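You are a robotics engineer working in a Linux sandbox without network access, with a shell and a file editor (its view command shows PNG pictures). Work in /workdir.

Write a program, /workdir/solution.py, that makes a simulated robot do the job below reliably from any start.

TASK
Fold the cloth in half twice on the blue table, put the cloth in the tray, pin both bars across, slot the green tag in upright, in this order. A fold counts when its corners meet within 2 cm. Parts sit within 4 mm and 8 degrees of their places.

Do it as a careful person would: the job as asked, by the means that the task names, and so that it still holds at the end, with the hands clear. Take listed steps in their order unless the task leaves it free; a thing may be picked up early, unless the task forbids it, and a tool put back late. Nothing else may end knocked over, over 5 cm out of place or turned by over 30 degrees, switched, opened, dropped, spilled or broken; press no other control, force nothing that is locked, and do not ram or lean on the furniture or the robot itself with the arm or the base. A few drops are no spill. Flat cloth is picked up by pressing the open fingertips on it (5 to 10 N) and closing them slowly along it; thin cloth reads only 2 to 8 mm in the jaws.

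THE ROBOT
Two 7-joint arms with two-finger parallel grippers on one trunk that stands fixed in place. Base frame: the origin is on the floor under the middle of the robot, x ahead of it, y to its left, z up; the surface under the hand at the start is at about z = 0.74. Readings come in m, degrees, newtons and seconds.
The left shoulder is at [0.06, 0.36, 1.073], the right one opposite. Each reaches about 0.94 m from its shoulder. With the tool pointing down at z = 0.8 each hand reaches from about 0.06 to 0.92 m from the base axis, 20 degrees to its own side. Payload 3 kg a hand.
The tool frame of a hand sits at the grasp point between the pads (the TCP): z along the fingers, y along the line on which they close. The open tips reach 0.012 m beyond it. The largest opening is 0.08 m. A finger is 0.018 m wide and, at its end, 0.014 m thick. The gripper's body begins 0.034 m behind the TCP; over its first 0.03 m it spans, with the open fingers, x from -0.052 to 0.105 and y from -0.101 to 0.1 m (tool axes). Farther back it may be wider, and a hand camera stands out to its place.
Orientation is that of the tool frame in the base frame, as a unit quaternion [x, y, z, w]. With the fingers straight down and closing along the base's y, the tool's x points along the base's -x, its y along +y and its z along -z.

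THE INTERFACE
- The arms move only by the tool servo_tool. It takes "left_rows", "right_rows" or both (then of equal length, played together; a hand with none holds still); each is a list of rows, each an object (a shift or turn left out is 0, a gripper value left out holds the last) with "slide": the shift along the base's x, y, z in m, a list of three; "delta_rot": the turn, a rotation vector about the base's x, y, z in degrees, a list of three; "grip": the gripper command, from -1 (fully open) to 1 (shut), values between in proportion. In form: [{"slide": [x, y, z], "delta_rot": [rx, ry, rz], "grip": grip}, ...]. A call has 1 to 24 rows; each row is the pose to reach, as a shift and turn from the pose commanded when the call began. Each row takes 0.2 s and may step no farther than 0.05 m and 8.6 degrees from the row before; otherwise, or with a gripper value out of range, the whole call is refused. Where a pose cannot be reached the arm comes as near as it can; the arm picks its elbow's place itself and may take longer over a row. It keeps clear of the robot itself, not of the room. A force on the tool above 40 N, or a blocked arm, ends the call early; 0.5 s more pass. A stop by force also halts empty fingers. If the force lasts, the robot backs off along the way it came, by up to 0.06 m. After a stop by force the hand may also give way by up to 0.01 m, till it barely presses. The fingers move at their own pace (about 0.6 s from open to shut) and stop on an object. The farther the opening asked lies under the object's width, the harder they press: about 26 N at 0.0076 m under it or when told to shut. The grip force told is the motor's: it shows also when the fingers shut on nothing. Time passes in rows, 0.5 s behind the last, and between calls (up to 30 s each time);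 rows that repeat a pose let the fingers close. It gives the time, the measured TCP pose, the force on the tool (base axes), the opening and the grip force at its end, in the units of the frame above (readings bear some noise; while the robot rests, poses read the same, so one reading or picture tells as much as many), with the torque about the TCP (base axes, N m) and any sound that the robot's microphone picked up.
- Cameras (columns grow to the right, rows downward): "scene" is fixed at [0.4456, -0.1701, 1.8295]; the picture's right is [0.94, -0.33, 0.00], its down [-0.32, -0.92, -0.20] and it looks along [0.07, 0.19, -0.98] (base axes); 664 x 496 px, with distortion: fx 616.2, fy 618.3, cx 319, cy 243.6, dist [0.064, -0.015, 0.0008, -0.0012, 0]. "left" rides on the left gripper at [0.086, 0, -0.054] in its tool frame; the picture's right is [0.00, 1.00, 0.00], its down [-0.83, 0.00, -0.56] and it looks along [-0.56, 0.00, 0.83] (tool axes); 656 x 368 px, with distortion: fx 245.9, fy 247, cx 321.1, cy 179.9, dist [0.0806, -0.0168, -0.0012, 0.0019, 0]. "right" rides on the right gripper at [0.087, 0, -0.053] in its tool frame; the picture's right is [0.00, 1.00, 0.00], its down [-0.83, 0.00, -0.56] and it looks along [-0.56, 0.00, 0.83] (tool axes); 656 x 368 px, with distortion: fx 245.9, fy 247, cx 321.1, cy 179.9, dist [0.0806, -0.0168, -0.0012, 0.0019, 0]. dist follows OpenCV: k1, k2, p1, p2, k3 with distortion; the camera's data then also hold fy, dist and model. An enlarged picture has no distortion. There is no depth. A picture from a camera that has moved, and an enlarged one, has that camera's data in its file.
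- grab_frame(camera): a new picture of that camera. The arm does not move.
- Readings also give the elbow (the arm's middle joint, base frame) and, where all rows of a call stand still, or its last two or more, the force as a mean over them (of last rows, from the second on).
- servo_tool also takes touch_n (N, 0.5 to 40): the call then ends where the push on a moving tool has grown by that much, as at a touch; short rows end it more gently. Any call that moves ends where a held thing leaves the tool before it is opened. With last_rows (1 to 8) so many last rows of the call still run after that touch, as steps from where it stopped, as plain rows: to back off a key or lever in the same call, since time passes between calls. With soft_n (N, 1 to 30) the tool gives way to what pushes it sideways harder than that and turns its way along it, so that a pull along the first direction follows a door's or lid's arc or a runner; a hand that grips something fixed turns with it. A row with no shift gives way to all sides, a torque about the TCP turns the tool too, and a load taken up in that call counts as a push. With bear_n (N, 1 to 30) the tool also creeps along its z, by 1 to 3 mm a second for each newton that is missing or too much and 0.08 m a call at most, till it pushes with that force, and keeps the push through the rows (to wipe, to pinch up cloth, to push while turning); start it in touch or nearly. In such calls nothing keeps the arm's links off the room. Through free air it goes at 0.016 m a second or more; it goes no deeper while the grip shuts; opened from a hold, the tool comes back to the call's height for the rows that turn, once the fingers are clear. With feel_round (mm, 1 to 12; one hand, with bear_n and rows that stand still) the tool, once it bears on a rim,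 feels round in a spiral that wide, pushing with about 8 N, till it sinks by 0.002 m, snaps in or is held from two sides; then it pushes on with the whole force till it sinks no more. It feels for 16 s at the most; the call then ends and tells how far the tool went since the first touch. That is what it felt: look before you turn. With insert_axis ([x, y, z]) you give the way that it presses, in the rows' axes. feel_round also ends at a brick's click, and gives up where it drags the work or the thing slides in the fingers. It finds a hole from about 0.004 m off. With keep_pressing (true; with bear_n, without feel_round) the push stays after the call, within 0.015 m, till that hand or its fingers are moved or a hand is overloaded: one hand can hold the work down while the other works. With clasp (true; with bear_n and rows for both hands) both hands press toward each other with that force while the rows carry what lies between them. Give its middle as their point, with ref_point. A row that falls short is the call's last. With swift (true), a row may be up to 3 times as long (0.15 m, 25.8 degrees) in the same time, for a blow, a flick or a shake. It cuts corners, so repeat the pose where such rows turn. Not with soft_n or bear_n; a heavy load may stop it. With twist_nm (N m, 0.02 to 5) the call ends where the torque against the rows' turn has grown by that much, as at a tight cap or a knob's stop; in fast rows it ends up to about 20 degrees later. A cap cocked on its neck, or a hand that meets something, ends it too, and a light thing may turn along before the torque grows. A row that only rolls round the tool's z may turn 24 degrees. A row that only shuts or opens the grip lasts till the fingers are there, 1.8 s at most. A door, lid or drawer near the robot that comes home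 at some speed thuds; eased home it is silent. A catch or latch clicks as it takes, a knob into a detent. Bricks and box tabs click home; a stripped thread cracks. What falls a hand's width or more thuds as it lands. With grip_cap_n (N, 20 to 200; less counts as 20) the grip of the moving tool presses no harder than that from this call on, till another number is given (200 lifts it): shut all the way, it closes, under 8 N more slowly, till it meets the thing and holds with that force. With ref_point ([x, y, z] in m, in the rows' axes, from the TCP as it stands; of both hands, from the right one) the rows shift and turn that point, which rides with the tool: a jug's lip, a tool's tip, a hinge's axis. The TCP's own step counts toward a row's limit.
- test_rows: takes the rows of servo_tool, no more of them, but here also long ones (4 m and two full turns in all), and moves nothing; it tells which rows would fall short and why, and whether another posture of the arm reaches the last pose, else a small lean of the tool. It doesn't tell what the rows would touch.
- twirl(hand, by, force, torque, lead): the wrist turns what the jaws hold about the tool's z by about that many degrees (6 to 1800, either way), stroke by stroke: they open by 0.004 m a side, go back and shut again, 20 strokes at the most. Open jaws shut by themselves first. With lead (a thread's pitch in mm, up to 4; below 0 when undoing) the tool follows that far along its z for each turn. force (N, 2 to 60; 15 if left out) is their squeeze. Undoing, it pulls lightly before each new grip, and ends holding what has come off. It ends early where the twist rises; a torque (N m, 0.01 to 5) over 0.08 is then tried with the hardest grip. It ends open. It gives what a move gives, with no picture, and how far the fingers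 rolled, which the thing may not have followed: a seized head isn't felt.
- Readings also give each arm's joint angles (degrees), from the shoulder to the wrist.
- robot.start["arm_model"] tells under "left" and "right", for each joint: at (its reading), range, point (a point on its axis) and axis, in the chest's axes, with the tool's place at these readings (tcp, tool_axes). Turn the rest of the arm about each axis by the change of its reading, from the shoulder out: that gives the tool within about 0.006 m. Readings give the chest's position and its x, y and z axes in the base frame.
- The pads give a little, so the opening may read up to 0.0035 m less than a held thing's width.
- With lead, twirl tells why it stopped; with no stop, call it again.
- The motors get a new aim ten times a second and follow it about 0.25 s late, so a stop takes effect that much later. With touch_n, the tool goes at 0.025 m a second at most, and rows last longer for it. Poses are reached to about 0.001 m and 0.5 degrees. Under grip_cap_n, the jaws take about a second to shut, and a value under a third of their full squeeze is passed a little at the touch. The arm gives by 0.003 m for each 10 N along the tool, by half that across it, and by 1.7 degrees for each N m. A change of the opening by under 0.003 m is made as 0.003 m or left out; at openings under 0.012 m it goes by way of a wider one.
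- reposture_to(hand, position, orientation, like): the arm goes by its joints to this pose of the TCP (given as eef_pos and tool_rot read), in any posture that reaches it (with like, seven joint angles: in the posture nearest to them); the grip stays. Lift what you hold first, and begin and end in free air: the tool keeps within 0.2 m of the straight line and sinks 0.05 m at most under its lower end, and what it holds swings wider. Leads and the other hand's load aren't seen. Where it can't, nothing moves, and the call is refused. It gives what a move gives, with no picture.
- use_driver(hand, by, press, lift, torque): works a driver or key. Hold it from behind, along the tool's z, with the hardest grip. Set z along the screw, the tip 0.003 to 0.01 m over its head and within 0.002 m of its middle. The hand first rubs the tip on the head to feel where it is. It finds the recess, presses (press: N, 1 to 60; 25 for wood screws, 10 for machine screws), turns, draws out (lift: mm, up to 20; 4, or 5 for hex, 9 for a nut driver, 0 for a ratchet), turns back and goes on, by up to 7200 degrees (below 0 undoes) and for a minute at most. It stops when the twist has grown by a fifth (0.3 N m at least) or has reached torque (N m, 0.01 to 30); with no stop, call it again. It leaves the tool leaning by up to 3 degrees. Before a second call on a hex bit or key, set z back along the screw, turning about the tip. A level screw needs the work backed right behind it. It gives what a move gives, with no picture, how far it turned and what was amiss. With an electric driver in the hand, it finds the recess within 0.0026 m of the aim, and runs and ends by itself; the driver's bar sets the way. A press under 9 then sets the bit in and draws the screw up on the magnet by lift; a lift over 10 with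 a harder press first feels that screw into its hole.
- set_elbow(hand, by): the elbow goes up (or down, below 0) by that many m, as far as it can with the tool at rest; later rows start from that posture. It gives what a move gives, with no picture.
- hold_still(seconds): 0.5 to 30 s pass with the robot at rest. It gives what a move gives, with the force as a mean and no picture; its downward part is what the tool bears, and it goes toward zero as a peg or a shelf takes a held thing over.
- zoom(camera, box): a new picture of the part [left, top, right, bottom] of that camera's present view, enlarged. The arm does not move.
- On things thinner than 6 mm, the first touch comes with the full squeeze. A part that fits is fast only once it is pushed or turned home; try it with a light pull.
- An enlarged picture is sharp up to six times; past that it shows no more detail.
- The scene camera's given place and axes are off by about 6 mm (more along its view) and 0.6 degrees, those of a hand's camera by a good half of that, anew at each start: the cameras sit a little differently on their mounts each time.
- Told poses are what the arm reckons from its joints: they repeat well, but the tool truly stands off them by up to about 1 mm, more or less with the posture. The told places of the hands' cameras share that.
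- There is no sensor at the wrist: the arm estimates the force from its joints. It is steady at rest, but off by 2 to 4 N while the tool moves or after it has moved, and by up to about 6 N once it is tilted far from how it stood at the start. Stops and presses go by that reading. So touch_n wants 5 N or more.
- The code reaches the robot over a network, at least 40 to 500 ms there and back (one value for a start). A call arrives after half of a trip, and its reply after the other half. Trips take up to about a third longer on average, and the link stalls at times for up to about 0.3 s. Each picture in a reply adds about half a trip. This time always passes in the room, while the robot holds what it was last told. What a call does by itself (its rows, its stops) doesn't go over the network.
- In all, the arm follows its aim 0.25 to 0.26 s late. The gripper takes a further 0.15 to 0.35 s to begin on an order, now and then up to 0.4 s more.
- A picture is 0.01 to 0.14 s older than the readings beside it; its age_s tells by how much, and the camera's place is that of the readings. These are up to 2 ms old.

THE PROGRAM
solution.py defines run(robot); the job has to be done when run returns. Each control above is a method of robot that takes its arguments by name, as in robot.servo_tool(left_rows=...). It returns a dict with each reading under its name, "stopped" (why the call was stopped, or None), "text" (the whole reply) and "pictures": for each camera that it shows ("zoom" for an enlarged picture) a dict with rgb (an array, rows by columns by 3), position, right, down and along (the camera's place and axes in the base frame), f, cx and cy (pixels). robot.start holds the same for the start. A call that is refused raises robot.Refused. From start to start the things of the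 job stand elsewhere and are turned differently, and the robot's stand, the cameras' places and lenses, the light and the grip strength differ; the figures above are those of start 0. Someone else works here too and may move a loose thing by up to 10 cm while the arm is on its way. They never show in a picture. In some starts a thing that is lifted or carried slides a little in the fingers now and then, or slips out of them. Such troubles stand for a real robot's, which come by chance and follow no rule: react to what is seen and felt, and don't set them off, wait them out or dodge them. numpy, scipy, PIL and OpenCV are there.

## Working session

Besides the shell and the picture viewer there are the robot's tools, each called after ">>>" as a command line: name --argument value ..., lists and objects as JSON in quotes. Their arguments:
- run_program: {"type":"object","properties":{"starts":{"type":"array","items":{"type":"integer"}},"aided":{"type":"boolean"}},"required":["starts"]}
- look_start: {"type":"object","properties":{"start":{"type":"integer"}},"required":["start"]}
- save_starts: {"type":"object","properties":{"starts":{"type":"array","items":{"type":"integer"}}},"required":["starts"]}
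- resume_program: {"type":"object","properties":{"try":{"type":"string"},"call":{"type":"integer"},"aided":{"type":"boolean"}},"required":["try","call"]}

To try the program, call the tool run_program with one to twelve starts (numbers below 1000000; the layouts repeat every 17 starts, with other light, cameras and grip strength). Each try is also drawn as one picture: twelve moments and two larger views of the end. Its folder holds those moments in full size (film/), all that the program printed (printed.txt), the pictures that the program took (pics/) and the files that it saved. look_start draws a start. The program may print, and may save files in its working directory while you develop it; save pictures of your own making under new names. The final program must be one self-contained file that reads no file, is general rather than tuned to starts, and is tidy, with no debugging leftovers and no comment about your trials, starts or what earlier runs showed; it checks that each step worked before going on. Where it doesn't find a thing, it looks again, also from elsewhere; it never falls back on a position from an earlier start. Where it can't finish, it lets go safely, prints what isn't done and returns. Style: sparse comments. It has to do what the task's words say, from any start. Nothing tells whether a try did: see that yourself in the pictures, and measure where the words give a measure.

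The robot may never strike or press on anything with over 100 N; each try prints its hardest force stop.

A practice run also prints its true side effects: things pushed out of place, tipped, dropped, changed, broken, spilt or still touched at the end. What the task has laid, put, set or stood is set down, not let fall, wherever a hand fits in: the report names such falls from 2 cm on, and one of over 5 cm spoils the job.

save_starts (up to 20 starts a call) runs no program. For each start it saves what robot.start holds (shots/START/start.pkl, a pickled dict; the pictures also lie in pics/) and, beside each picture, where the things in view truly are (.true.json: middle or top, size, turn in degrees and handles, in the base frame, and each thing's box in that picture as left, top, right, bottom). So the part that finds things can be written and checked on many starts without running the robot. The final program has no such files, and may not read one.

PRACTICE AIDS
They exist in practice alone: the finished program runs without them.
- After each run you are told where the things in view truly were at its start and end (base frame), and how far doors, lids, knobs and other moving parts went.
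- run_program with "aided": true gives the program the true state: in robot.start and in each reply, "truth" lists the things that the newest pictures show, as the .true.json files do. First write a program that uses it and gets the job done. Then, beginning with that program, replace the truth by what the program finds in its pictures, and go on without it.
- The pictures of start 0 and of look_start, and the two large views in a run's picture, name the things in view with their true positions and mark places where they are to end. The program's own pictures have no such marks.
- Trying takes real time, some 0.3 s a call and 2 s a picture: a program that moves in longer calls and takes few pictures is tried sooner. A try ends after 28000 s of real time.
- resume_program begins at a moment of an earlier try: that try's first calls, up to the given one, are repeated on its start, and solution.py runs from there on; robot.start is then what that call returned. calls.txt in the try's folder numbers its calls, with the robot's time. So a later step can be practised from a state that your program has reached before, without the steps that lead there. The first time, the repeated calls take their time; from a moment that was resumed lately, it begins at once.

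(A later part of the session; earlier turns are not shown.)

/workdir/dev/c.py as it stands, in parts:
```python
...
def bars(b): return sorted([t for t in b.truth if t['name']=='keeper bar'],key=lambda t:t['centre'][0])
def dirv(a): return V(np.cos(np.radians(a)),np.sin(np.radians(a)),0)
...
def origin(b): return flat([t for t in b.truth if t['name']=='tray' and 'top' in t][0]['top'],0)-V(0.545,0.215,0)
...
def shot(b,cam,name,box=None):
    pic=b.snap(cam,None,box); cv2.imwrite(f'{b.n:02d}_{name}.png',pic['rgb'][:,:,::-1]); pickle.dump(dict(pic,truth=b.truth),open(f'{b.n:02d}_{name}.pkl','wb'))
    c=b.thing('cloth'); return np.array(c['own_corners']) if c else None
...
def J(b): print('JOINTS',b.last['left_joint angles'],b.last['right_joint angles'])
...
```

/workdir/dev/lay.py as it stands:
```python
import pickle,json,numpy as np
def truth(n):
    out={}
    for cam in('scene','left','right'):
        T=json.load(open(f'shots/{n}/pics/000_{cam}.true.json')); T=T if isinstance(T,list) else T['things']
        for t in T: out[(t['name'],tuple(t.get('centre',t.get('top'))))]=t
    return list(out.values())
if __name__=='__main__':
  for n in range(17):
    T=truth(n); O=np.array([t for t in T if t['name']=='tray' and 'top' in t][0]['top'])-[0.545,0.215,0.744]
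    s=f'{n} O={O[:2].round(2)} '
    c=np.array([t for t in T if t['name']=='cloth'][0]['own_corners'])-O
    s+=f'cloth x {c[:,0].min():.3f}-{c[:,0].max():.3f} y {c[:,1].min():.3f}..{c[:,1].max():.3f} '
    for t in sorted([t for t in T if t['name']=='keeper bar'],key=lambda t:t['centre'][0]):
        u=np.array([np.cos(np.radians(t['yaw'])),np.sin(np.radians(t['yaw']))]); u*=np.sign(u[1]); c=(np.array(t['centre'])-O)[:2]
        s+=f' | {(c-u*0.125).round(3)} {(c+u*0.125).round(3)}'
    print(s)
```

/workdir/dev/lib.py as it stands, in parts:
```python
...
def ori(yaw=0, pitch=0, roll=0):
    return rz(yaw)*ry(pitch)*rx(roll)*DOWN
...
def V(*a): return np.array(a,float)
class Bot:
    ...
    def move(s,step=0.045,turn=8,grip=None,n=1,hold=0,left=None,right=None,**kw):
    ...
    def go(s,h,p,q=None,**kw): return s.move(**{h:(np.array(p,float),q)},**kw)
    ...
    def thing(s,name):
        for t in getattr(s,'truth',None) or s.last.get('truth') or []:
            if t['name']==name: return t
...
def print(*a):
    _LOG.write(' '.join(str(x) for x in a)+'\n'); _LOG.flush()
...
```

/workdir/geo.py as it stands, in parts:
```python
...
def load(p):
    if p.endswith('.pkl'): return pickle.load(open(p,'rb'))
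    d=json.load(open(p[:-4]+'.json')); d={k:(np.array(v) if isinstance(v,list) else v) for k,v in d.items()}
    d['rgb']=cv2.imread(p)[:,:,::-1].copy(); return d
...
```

View /workdir/view/a.png

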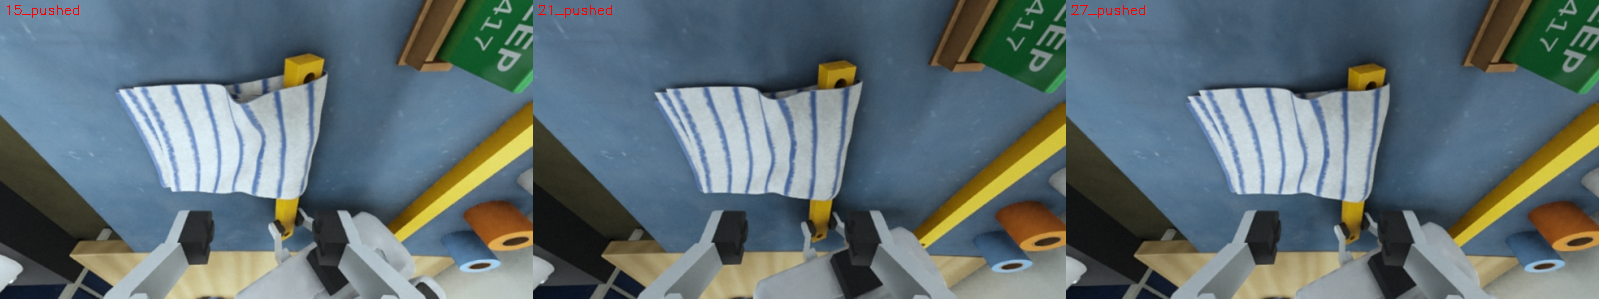

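```bash
cd /workdir; cat geo.py mont.py last.sh res.sh mk.sh; python dev/lay.py; ls runs/002_start0; python mont.py view/a.png 3 runs/002_start0/a[1-9].png
```

```text
import numpy as np, cv2, pickle, json
def load(p):
    if p.endswith('.pkl'): return pickle.load(open(p,'rb'))
    d=json.load(open(p[:-4]+'.json')); d={k:(np.array(v) if isinstance(v,list) else v) for k,v in d.items()}
    d['rgb']=cv2.imread(p)[:,:,::-1].copy(); return d
def axes(c): return np.array([c['right'],c['down'],c['along']],float)
def project(c,P):
    q=(np.asarray(P,float)-c['position'])@axes(c).T
    x,y=q[...,0]/q[...,2],q[...,1]/q[...,2]
    if c.get('dist') is not None:
        k1,k2,p1,p2,k3=c['dist']; r=x*x+y*y; g=1+r*(k1+r*(k2+r*k3))
        x,y=x*g+2*p1*x*y+p2*(r+2*x*x), y*g+p1*(r+2*y*y)+2*p2*x*y
    return np.stack([c['cx']+c['f']*x,c['cy']+c.get('fy',c['f'])*y],-1)
def ray(c,uv):
    uv=np.asarray(uv,float)
    K=np.array([[c['f'],0,c['cx']],[0,c.get('fy',c['f']),c['cy']],[0,0,1]])
    d=np.array(c.get('dist',[0]*5),float)
    n=cv2.undistortPointsIter(uv.reshape(-1,1,2),K,d,None,None,(3,50,1e-9)).reshape(uv.shape)
    return np.concatenate([n,np.ones(n.shape[:-1]+(1,))],-1)@axes(c)
def unproject(c,uv,z):
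    d=ray(c,uv); return c['position']+d*((z-c['position'][2])/d[...,2])[...,None]
def top(c,x0,x1,y0,y1,z,res,grid=0.01):
    xs=np.arange(x1,x0,-res); ys=np.arange(y1,y0,-res)
    X,Y=np.meshgrid(xs,ys,indexing='ij')
    uv=project(c,np.stack([X,Y,np.full_like(X,z)],-1)).astype(np.float32)
    im=cv2.remap(np.ascontiguousarray(c['rgb'][:,:,::-1]),uv[...,0],uv[...,1],cv2.INTER_CUBIC)
    if grid:
        for x in np.arange(np.ceil(x0/grid)*grid,x1,grid):
            r=int(round((x1-x)/res)); cv2.line(im,(0,r),(12,r),(0,0,255),1); cv2.putText(im,f'{x:.2f}',(12,r+4),0,0.35,(0,0,255))
            for y in np.arange(np.ceil(y0/grid)*grid,y1,grid):
                cv2.circle(im,(int(round((y1-y)/res)),r),1,(0,0,255),-1)
        for y in np.arange(np.ceil(y0/grid)*grid,y1,grid):
            r=int(round((y1-y)/res)); cv2.putText(im,f'{y:.2f}',(r-12,12),0,0.35,(0,0,255))
    return im
def tri(obs):
    A=np.zeros((3,3));b=np.zeros(3)
    for c,uv in obs:
        d=ray(c,uv);d/=np.linalg.norm(d);M=np.eye(3)-np.outer(d,d);A+=M;b+=M@c['position']
    return np.linalg.solve(A,b)
import sys,cv2,numpy as np,os
out=sys.argv[1]; cols=int(sys.argv[2]); fs=sys.argv[3:]
W=int(os.environ.get('W',1600))//cols
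ims=[cv2.imread(f) for f in fs]
ims=[cv2.resize(i,(W,i.shape[0]*W//i.shape[1]),interpolation=cv2.INTER_AREA) for i in ims]
rows=[]
for k in range(0,len(ims),cols):
    H=max(i.shape[0] for i in ims[k:k+cols]); row=np.zeros((H,W*cols,3),np.uint8)
    for j,(f,i) in enumerate(zip(fs[k:k+cols],ims[k:k+cols])):
        row[:i.shape[0],j*W:(j+1)*W]=i
        cv2.putText(row,f[-34:-4],(j*W+4,14),0,0.45,(0,0,255),1)
    rows.append(row)
cv2.imwrite(out,np.vstack(rows))
#!/bin/bash
# usage: last.sh cols [glob] [run]
d=$(ls -d /workdir/runs/${3}* | tail -1); echo $d; cd $d
python3 /workdir/mont.py /workdir/view/a.png ${1:-3} ${2:-[0-9]*.png}
#!/bin/bash
for d in $(ls -d /workdir/runs/* | tail -${1:-1}); do echo $d; grep -E "${2:-PARAMS|REL|real}" $d/log.txt | cut -c1-220; done
#!/bin/bash
cd /workdir; cat dev/lib.py "$@" > solution.py
0 O=[0. 0.] cloth x 0.395-0.656 y -0.311..0.058  | [ 0.712 -0.304] [ 0.694 -0.054] | [ 0.785 -0.289] [ 0.825 -0.043]
1 O=[0. 0.] cloth x 0.395-0.656 y -0.311..0.058  | [ 0.702 -0.3  ] [ 0.702 -0.05 ] | [ 0.825 -0.314] [ 0.777 -0.068]
2 O=[ 0.05 -0.1 ] cloth x 0.395-0.656 y -0.311..0.058  | [ 0.695 -0.273] [ 0.687 -0.023] | [ 0.801 -0.318] [ 0.757 -0.072]
3 O=[0.05 0.05] cloth x 0.359-0.641 y -0.337..0.048  | [ 0.74  -0.271] [ 0.732 -0.021] | [ 0.795 -0.226] [0.795 0.024]
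4 O=[0.  0.1] cloth x 0.380-0.657 y -0.324..0.058  | [ 0.701 -0.27 ] [ 0.709 -0.02 ] | [ 0.756 -0.289] [ 0.764 -0.039]
5 O=[0.  0.1] cloth x 0.395-0.656 y -0.311..0.058  | [ 0.702 -0.328] [ 0.706 -0.078] | [ 0.755 -0.321] [ 0.837 -0.085]
6 O=[0. 0.] cloth x 0.370-0.633 y -0.297..0.070  | [ 0.692 -0.286] [ 0.696 -0.036] | [ 0.806 -0.323] [ 0.824 -0.073]
7 O=[0.   0.05] cloth x 0.366-0.649 y -0.296..0.070  | [ 0.7   -0.323] [ 0.692 -0.073] | [ 0.823 -0.275] [ 0.819 -0.025]
8 O=[ 0.   -0.05] cloth x 0.367-0.640 y -0.324..0.055  | [ 0.718 -0.299] [ 0.762 -0.053] | [ 0.811 -0.297] [ 0.803 -0.047]
9 O=[0.05 0.  ] cloth x 0.374-0.649 y -0.323..0.057  | [ 0.717 -0.304] [ 0.703 -0.054] | [ 0.826 -0.222] [0.826 0.028]
10 O=[0.05 0.05] cloth x 0.374-0.653 y -0.306..0.058  | [ 0.693 -0.328] [ 0.685 -0.078] | [ 0.795 -0.181] [0.803 0.069]
11 O=[0.05 0.05] cloth x 0.358-0.625 y -0.337..0.026  | [ 0.686 -0.261] [ 0.708 -0.011] | [ 0.833 -0.346] [ 0.833 -0.096]
12 O=[0.   0.05] cloth x 0.380-0.657 y -0.323..0.039  | [ 0.686 -0.324] [ 0.712 -0.076] | [ 0.802 -0.193] [0.806 0.057]
13 O=[0. 0.] cloth x 0.375-0.637 y -0.339..0.031  | [ 0.688 -0.323] [ 0.706 -0.073] | [ 0.744 -0.284] [ 0.752 -0.034]
14 O=[0. 0.] cloth x 0.395-0.656 y -0.311..0.058  | [ 0.715 -0.28 ] [ 0.711 -0.03 ] | [ 0.838 -0.226] [0.794 0.02 ]
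15 O=[0. 0.] cloth x 0.380-0.641 y -0.294..0.075  | [ 0.77  -0.307] [ 0.748 -0.057] | [ 0.831 -0.331] [ 0.817 -0.081]
16 O=[0.  0.1] cloth x 0.395-0.656 y -0.311..0.058  | [ 0.689 -0.302] [ 0.703 -0.052] | [ 0.806 -0.361] [ 0.832 -0.113]
a1.pkl
a1.png
a10.pkl
a10.png
a2.pkl
a2.png
a3.pkl
a3.png
a4.pkl
a4.png
a5.pkl
a5.png
a6.pkl
a6.png
a7.pkl
a7.png
a8.pkl
a8.png
a9.pkl
a9.png
calls.txt
film
film.png
pics
printed.txt
solution.py
```

View /workdir/view/a.png

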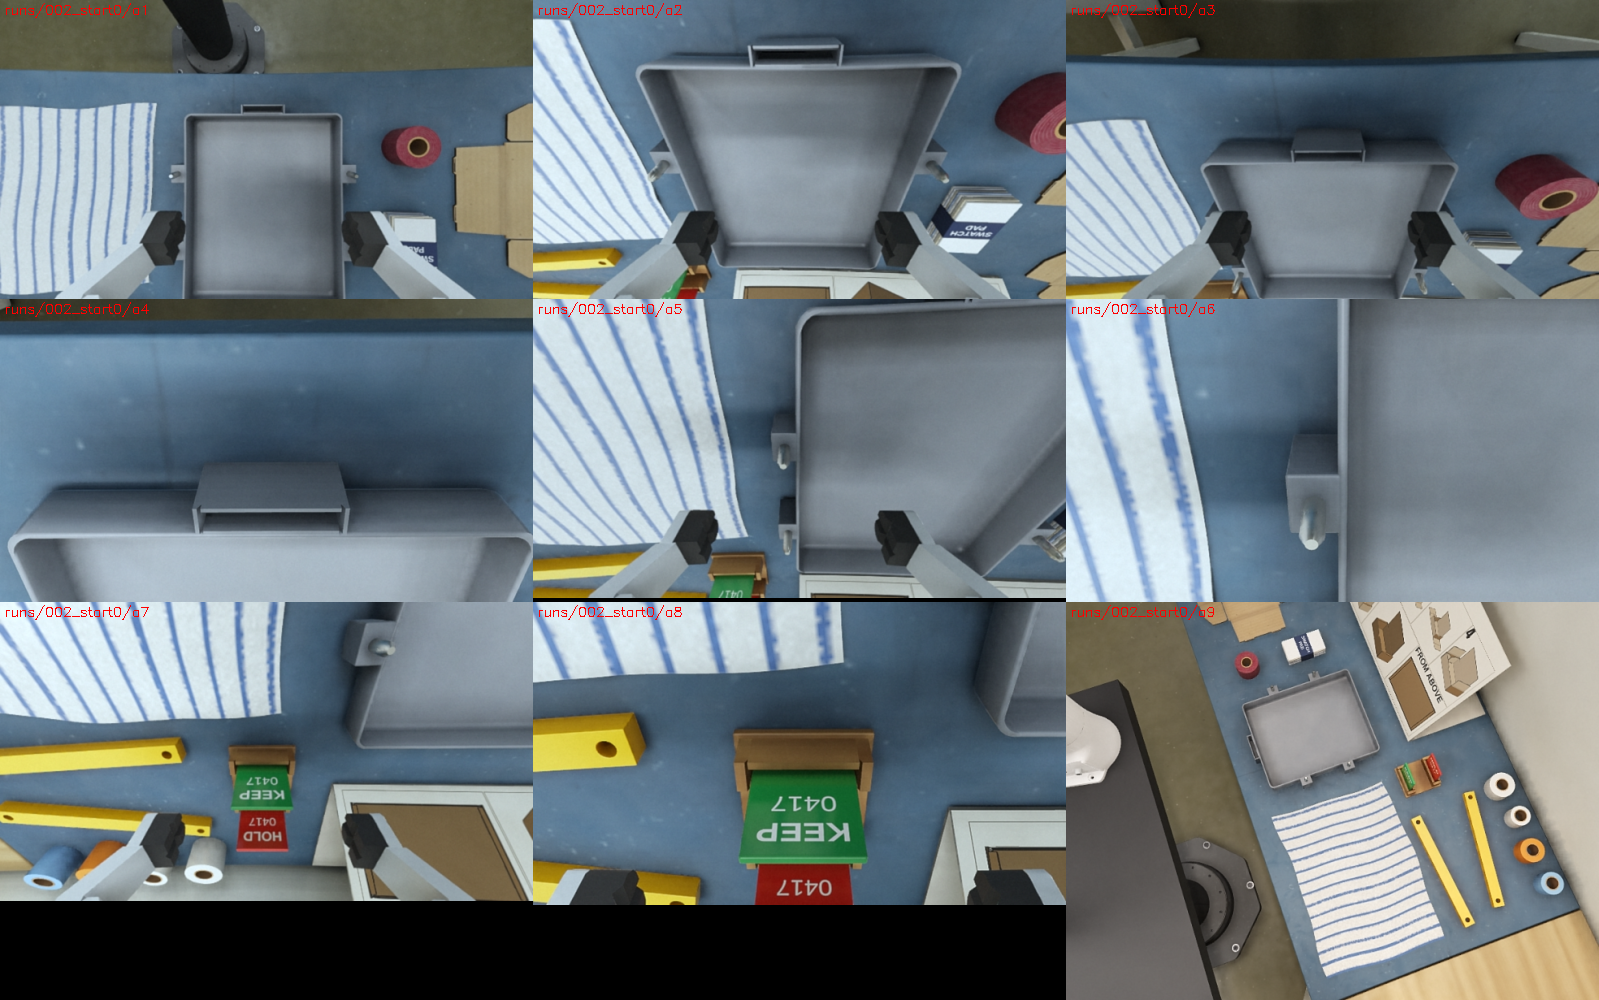

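```bash
cd /workdir; python - <<'E'
import pickle,numpy as np,json
from scipy.spatial.transform import Rotation as R
np.set_printoptions(precision=3,suppress=True,linewidth=200)
for i in range(17):
    s=pickle.load(open(f'shots/{i}/start.pkl','rb'))
    t=json.load(open(f'shots/{i}/pics/000_scene.true.json'))
    t=t if isinstance(t,list) else t.get('things',t)
    c=[x for x in t if x['name']=='cloth']
    print(i,[ (np.array(s[h+'_eef_pos']),np.round((R.from_quat(s[h+'_tool_rot'])*R.from_quat([0,1,0,0]).inv()).as_euler('zyx',degrees=True))) for h in ('left','right')],c[0]['top_z'] if c else None,[round(s['pictures'][h]['f']) for h in ('left','right')],s['pictures']['left']['rgb'].shape)
print([ (x['name'],{k:v for k,v in x.items() if k not in('name','box')}) for x in t])
E
cat runs/025_start2/calls.txt | cut -c1-200 | head -30
```

```text
0 [(array([0.618, 0.26 , 1.04 ]), array([ 0.,  0., -0.])), (array([ 0.497, -0.299,  1.003]), array([0., 0., 0.]))] 0.743 [246, 246] (368, 656, 3)
1 [(array([0.634, 0.22 , 1.031]), array([ 0.,  0., -0.])), (array([ 0.608, -0.294,  1.01 ]), array([ 0.,  0., -0.]))] 0.743 [246, 246] (368, 656, 3)
2 [(array([0.418, 0.579, 1.081]), array([ 0.,  0., -0.])), (array([ 0.511, -0.288,  1.05 ]), array([ 0.,  0., -0.]))] 0.743 [246, 246] (368, 656, 3)
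3 [(array([0.519, 0.28 , 1.054]), array([ 0.,  0., -0.])), (array([ 0.541, -0.238,  1.036]), array([ 0.,  0., -0.]))] 0.743 [246, 246] (368, 656, 3)
4 [(array([0.57 , 0.342, 1.007]), array([ 0.,  0., -0.])), (array([ 0.59 , -0.225,  1.081]), array([ 0.,  0., -0.]))] 0.743 [246, 246] (368, 656, 3)
5 [(array([0.562, 0.32 , 0.98 ]), array([ 0., -0.,  0.])), (array([ 0.494, -0.21 ,  1.04 ]), array([ 0.,  0., -0.]))] 0.743 [246, 246] (368, 656, 3)
6 [(array([0.52 , 0.143, 1.041]), array([ 0.,  0., -0.])), (array([ 0.49 , -0.19 ,  1.038]), array([ 0., -0.,  0.]))] 0.743 [246, 246] (368, 656, 3)
7 [(array([0.487, 0.23 , 1.069]), array([ 0., -0.,  0.])), (array([ 0.538, -0.216,  1.079]), array([ 0.,  0., -0.]))] 0.743 [246, 246] (368, 656, 3)
8 [(array([0.582, 0.203, 0.999]), array([ 0.,  0., -0.])), (array([ 0.571, -0.305,  1.065]), array([ 0.,  0., -0.]))] 0.743 [246, 246] (368, 656, 3)
9 [(array([0.574, 0.244, 1.004]), array([ 0., -0., -0.])), (array([ 0.495, -0.214,  1.038]), array([-0.,  0.,  0.]))] 0.743 [246, 246] (368, 656, 3)
10 [(array([0.632, 0.291, 1.079]), array([ 0.,  0., -0.])), (array([ 0.539, -0.223,  1.066]), array([ 0.,  0., -0.]))] 0.743 [246, 246] (368, 656, 3)
11 [(array([0.623, 0.241, 1.086]), array([ 0., -0., -0.])), (array([ 0.533, -0.253,  1.031]), array([ 0., -0., -0.]))] 0.743 [246, 246] (368, 656, 3)
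12 [(array([0.639, 0.277, 1.026]), array([ 0.,  0., -0.])), (array([ 0.51 , -0.199,  1.075]), array([ 0.,  0., -0.]))] 0.743 [246, 246] (368, 656, 3)
13 [(array([0.619, 0.203, 1.013]), array([ 0.,  0., -0.])), (array([ 0.456, -0.27 ,  1.079]), array([ 0.,  0., -0.]))] 0.743 [246, 246] (368, 656, 3)
14 [(array([0.605, 0.224, 1.052]), array([0., 0., 0.])), (array([ 0.473, -0.261,  1.032]), array([ 0., -0., -0.]))] 0.743 [246, 246] (368, 656, 3)
15 [(array([0.481, 0.209, 0.981]), array([-0.,  0., -0.])), (array([ 0.486, -0.242,  1.026]), array([ 0.,  0., -0.]))] 0.743 [246, 246] (368, 656, 3)
16 [(array([0.573, 0.33 , 1.07 ]), array([ 0.,  0., -0.])), (array([ 0.623, -0.174,  1.085]), array([ 0.,  0., -0.]))] 0.743 [246, 246] (368, 656, 3)
[('cloth', {'centre': [0.53, -0.029, 0.741], 'corners': [[0.395, 0.158, 0.741], [0.396, -0.202, 0.742], [0.656, -0.211, 0.741], [0.655, 0.149, 0.741]], 'top_z': 0.743, 'own_corners': [[0.395, 0.158, 0.741], [0.396, -0.202, 0.742], [0.656, -0.211, 0.741], [0.655, 0.149, 0.741]], 'lies_open': 1.0}), ('blue table', {'top': [0.649, 0.415, 0.74], 'size': [1.31, 0.578], 'yaw': -90.0}), ('tray', {'top': [0.545, 0.315, 0.744], 'size': [0.204, 0.254], 'yaw': -90.0}), ('keeper bar', {'centre': [0.819, -0.137, 0.748], 'size': [0.25, 0.022, 0.016], 'yaw': 84.0, 'tilt': 0, 'foot_top_z': [0.74, 0.756]}), ('keeper bar', {'centre': [0.696, -0.077, 0.748], 'size': [0.25, 0.022, 0.016], 'yaw': 87.0, 'tilt': 0, 'foot_top_z': [0.74, 0.756]}), ('green tag', {'centre': [0.705, 0.13, 0.78], 'size': [0.05, 0.004, 0.07], 'yaw': -90.0, 'tilt': 0, 'foot_top_z': [0.745, 0.815]}), ('tray', {'centre': [0.539, 0.315, 0.767], 'size': [0.244, 0.272, 0.055], 'yaw': -90.0, 'tilt': 0, 'foot_top_z': [0.74, 0.795]}), ('swatch pad', {'centre': [0.6, 0.515, 0.752], 'size': [0.093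, 0.053, 0.025], 'yaw': -180.0, 'tilt': 0, 'foot_top_z': [0.74, 0.765]}), ('leaflet', {'centre': [0.843, 0.425, 0.873], 'size': [0.42, 0.193, 0.265], 'yaw': -90.0, 'tilt': 0, 'foot_top_z': [0.74, 1.005]}), ('binding roll', {'centre': [0.46, 0.515, 0.756], 'size': [0.054, 0.054, 0.032], 'yaw': 90.0, 'tilt': 0, 'foot_top_z': [0.74, 0.772]}), ('red tag', {'centre': [0.765, 0.13, 0.78], 'size': [0.05, 0.004, 0.07], 'yaw': -90.0, 'tilt': 0, 'foot_top_z': [0.745, 0.815]}), ('label roll', {'centre': [0.898, -0.18, 0.76], 'size': [0.046, 0.046, 0.04], 'yaw': 90.0, 'tilt': 0, 'foot_top_z': [0.74, 0.78]}), ('label roll', {'centre': [0.89, -0.105, 0.76], 'size': [0.05, 0.05, 0.04], 'yaw': 90.0, 'tilt': 0, 'foot_top_z': [0.74, 0.78]}), ('brown mailer right inner wall', {'centre': [0.52, 0.613, 0.741], 'handles': [[0.52, 0.593, 0.741]], 'moves': 'turns', 'axis': [-1.0, 0.0, 0.0], 'pivot': [0.52, 0.642, 0.741], 'now': 0.0, 'shut_open': [90.0, 0.0]}), ('label roll', {'centre': [0.898, -0.03, 0.76], 'size': [0.042, 0.042, 0.04], 'yaw': 90.0, 'tilt': 0, 'foot_top_z': [0.74, 0.78]})]
1 2.1 s servo_tool
2 2.5 s grab_frame
3 3.1 s grab_frame
4 7.1 s servo_tool
5 9.1 s servo_tool
6 11.5 s servo_tool
7 13.8 s servo_tool
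8 25.1 s servo_tool
9 28.1 s servo_tool
10 29.8 s servo_tool
11 34.7 s servo_tool
12 36.4 s servo_tool
13 38.1 s servo_tool
14 38.5 s grab_frame
15 40.8 s servo_tool
16 41.1 s grab_frame
17 43.8 s servo_tool
18 45.5 s servo_tool
19 47.2 s servo_tool
20 48.9 s servo_tool
21 50.2 s servo_tool
22 52.5 s servo_tool
23 54.6 s servo_tool
24 56.1 s servo_tool
25 59.4 s servo_tool
26 61.1 s servo_tool
27 69.3 s servo_tool
28 73.9 s servo_tool
29 78.2 s servo_tool
30 83.2 s servo_tool
```

```bash
cd /workdir; cat > dev/d1.py <<'E'
CAM=V(0.086,0,-0.054)
def viewpose(t,yaw,pitch,dist):
    q=ori(yaw,pitch); a=np.radians(24-pitch); d=dirv(yaw)*np.sin(a)-Z*np.cos(a)
    return t-d*dist-q.apply(CAM),q
def view(b,h,name,t,yaw,pitch,dist):
    b.move(**{h:viewpose(t,yaw,pitch,dist)},hold=1); J(b); shot(b,h,name)
def run(robot):
    b=Bot(robot)
    b.move(left=(V(0.45,0.45,1.05),ori(0,10)),right=(V(0.45,-0.5,1.05),ori(0,10)),grip=-1)
    shot(b,'scene','scene'); T=b.truth; O=origin(b); c=V(*b.thing('cloth')['centre'])
    tag=O+V(0.705,0.03,0.815); tray=O+V(0.545,0.215,0.775); bs=[V(*t['centre']) for t in bars(b)]
    view(b,'left','Lsurvey',V(0.56,0.15,0.74),0,20,0.42)
    view(b,'left','Ltray0',tray,0,24,0.27)
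    view(b,'left','Ltag',tag,-20,-5,0.2)
    view(b,'left','Ltray90',tray,-90,24,0.27)
    for i,(yaw,p) in enumerate([(-170,0),(-100,20),(-20,5)]): view(b,'left','Lcal%d'%i,c,yaw,p,0.37)
    b.go('left',V(0.45,0.45,1.05),ori(0,10))
    view(b,'right','Rsurvey',V(0.6,-0.15,0.74),0,20,0.42)
    for i,(yaw,p) in enumerate([(170,0),(100,20),(20,5)]): view(b,'right','Rcal%d'%i,c,yaw,p,0.37)
    view(b,'right','Rbars',O+V(0.76,-0.16,0.756),0,5,0.27)
    view(b,'right','Rbar',bs[0],90,10,0.25)
E
./mk.sh dev/c.py dev/d1.py
```

```text
(no output)
```

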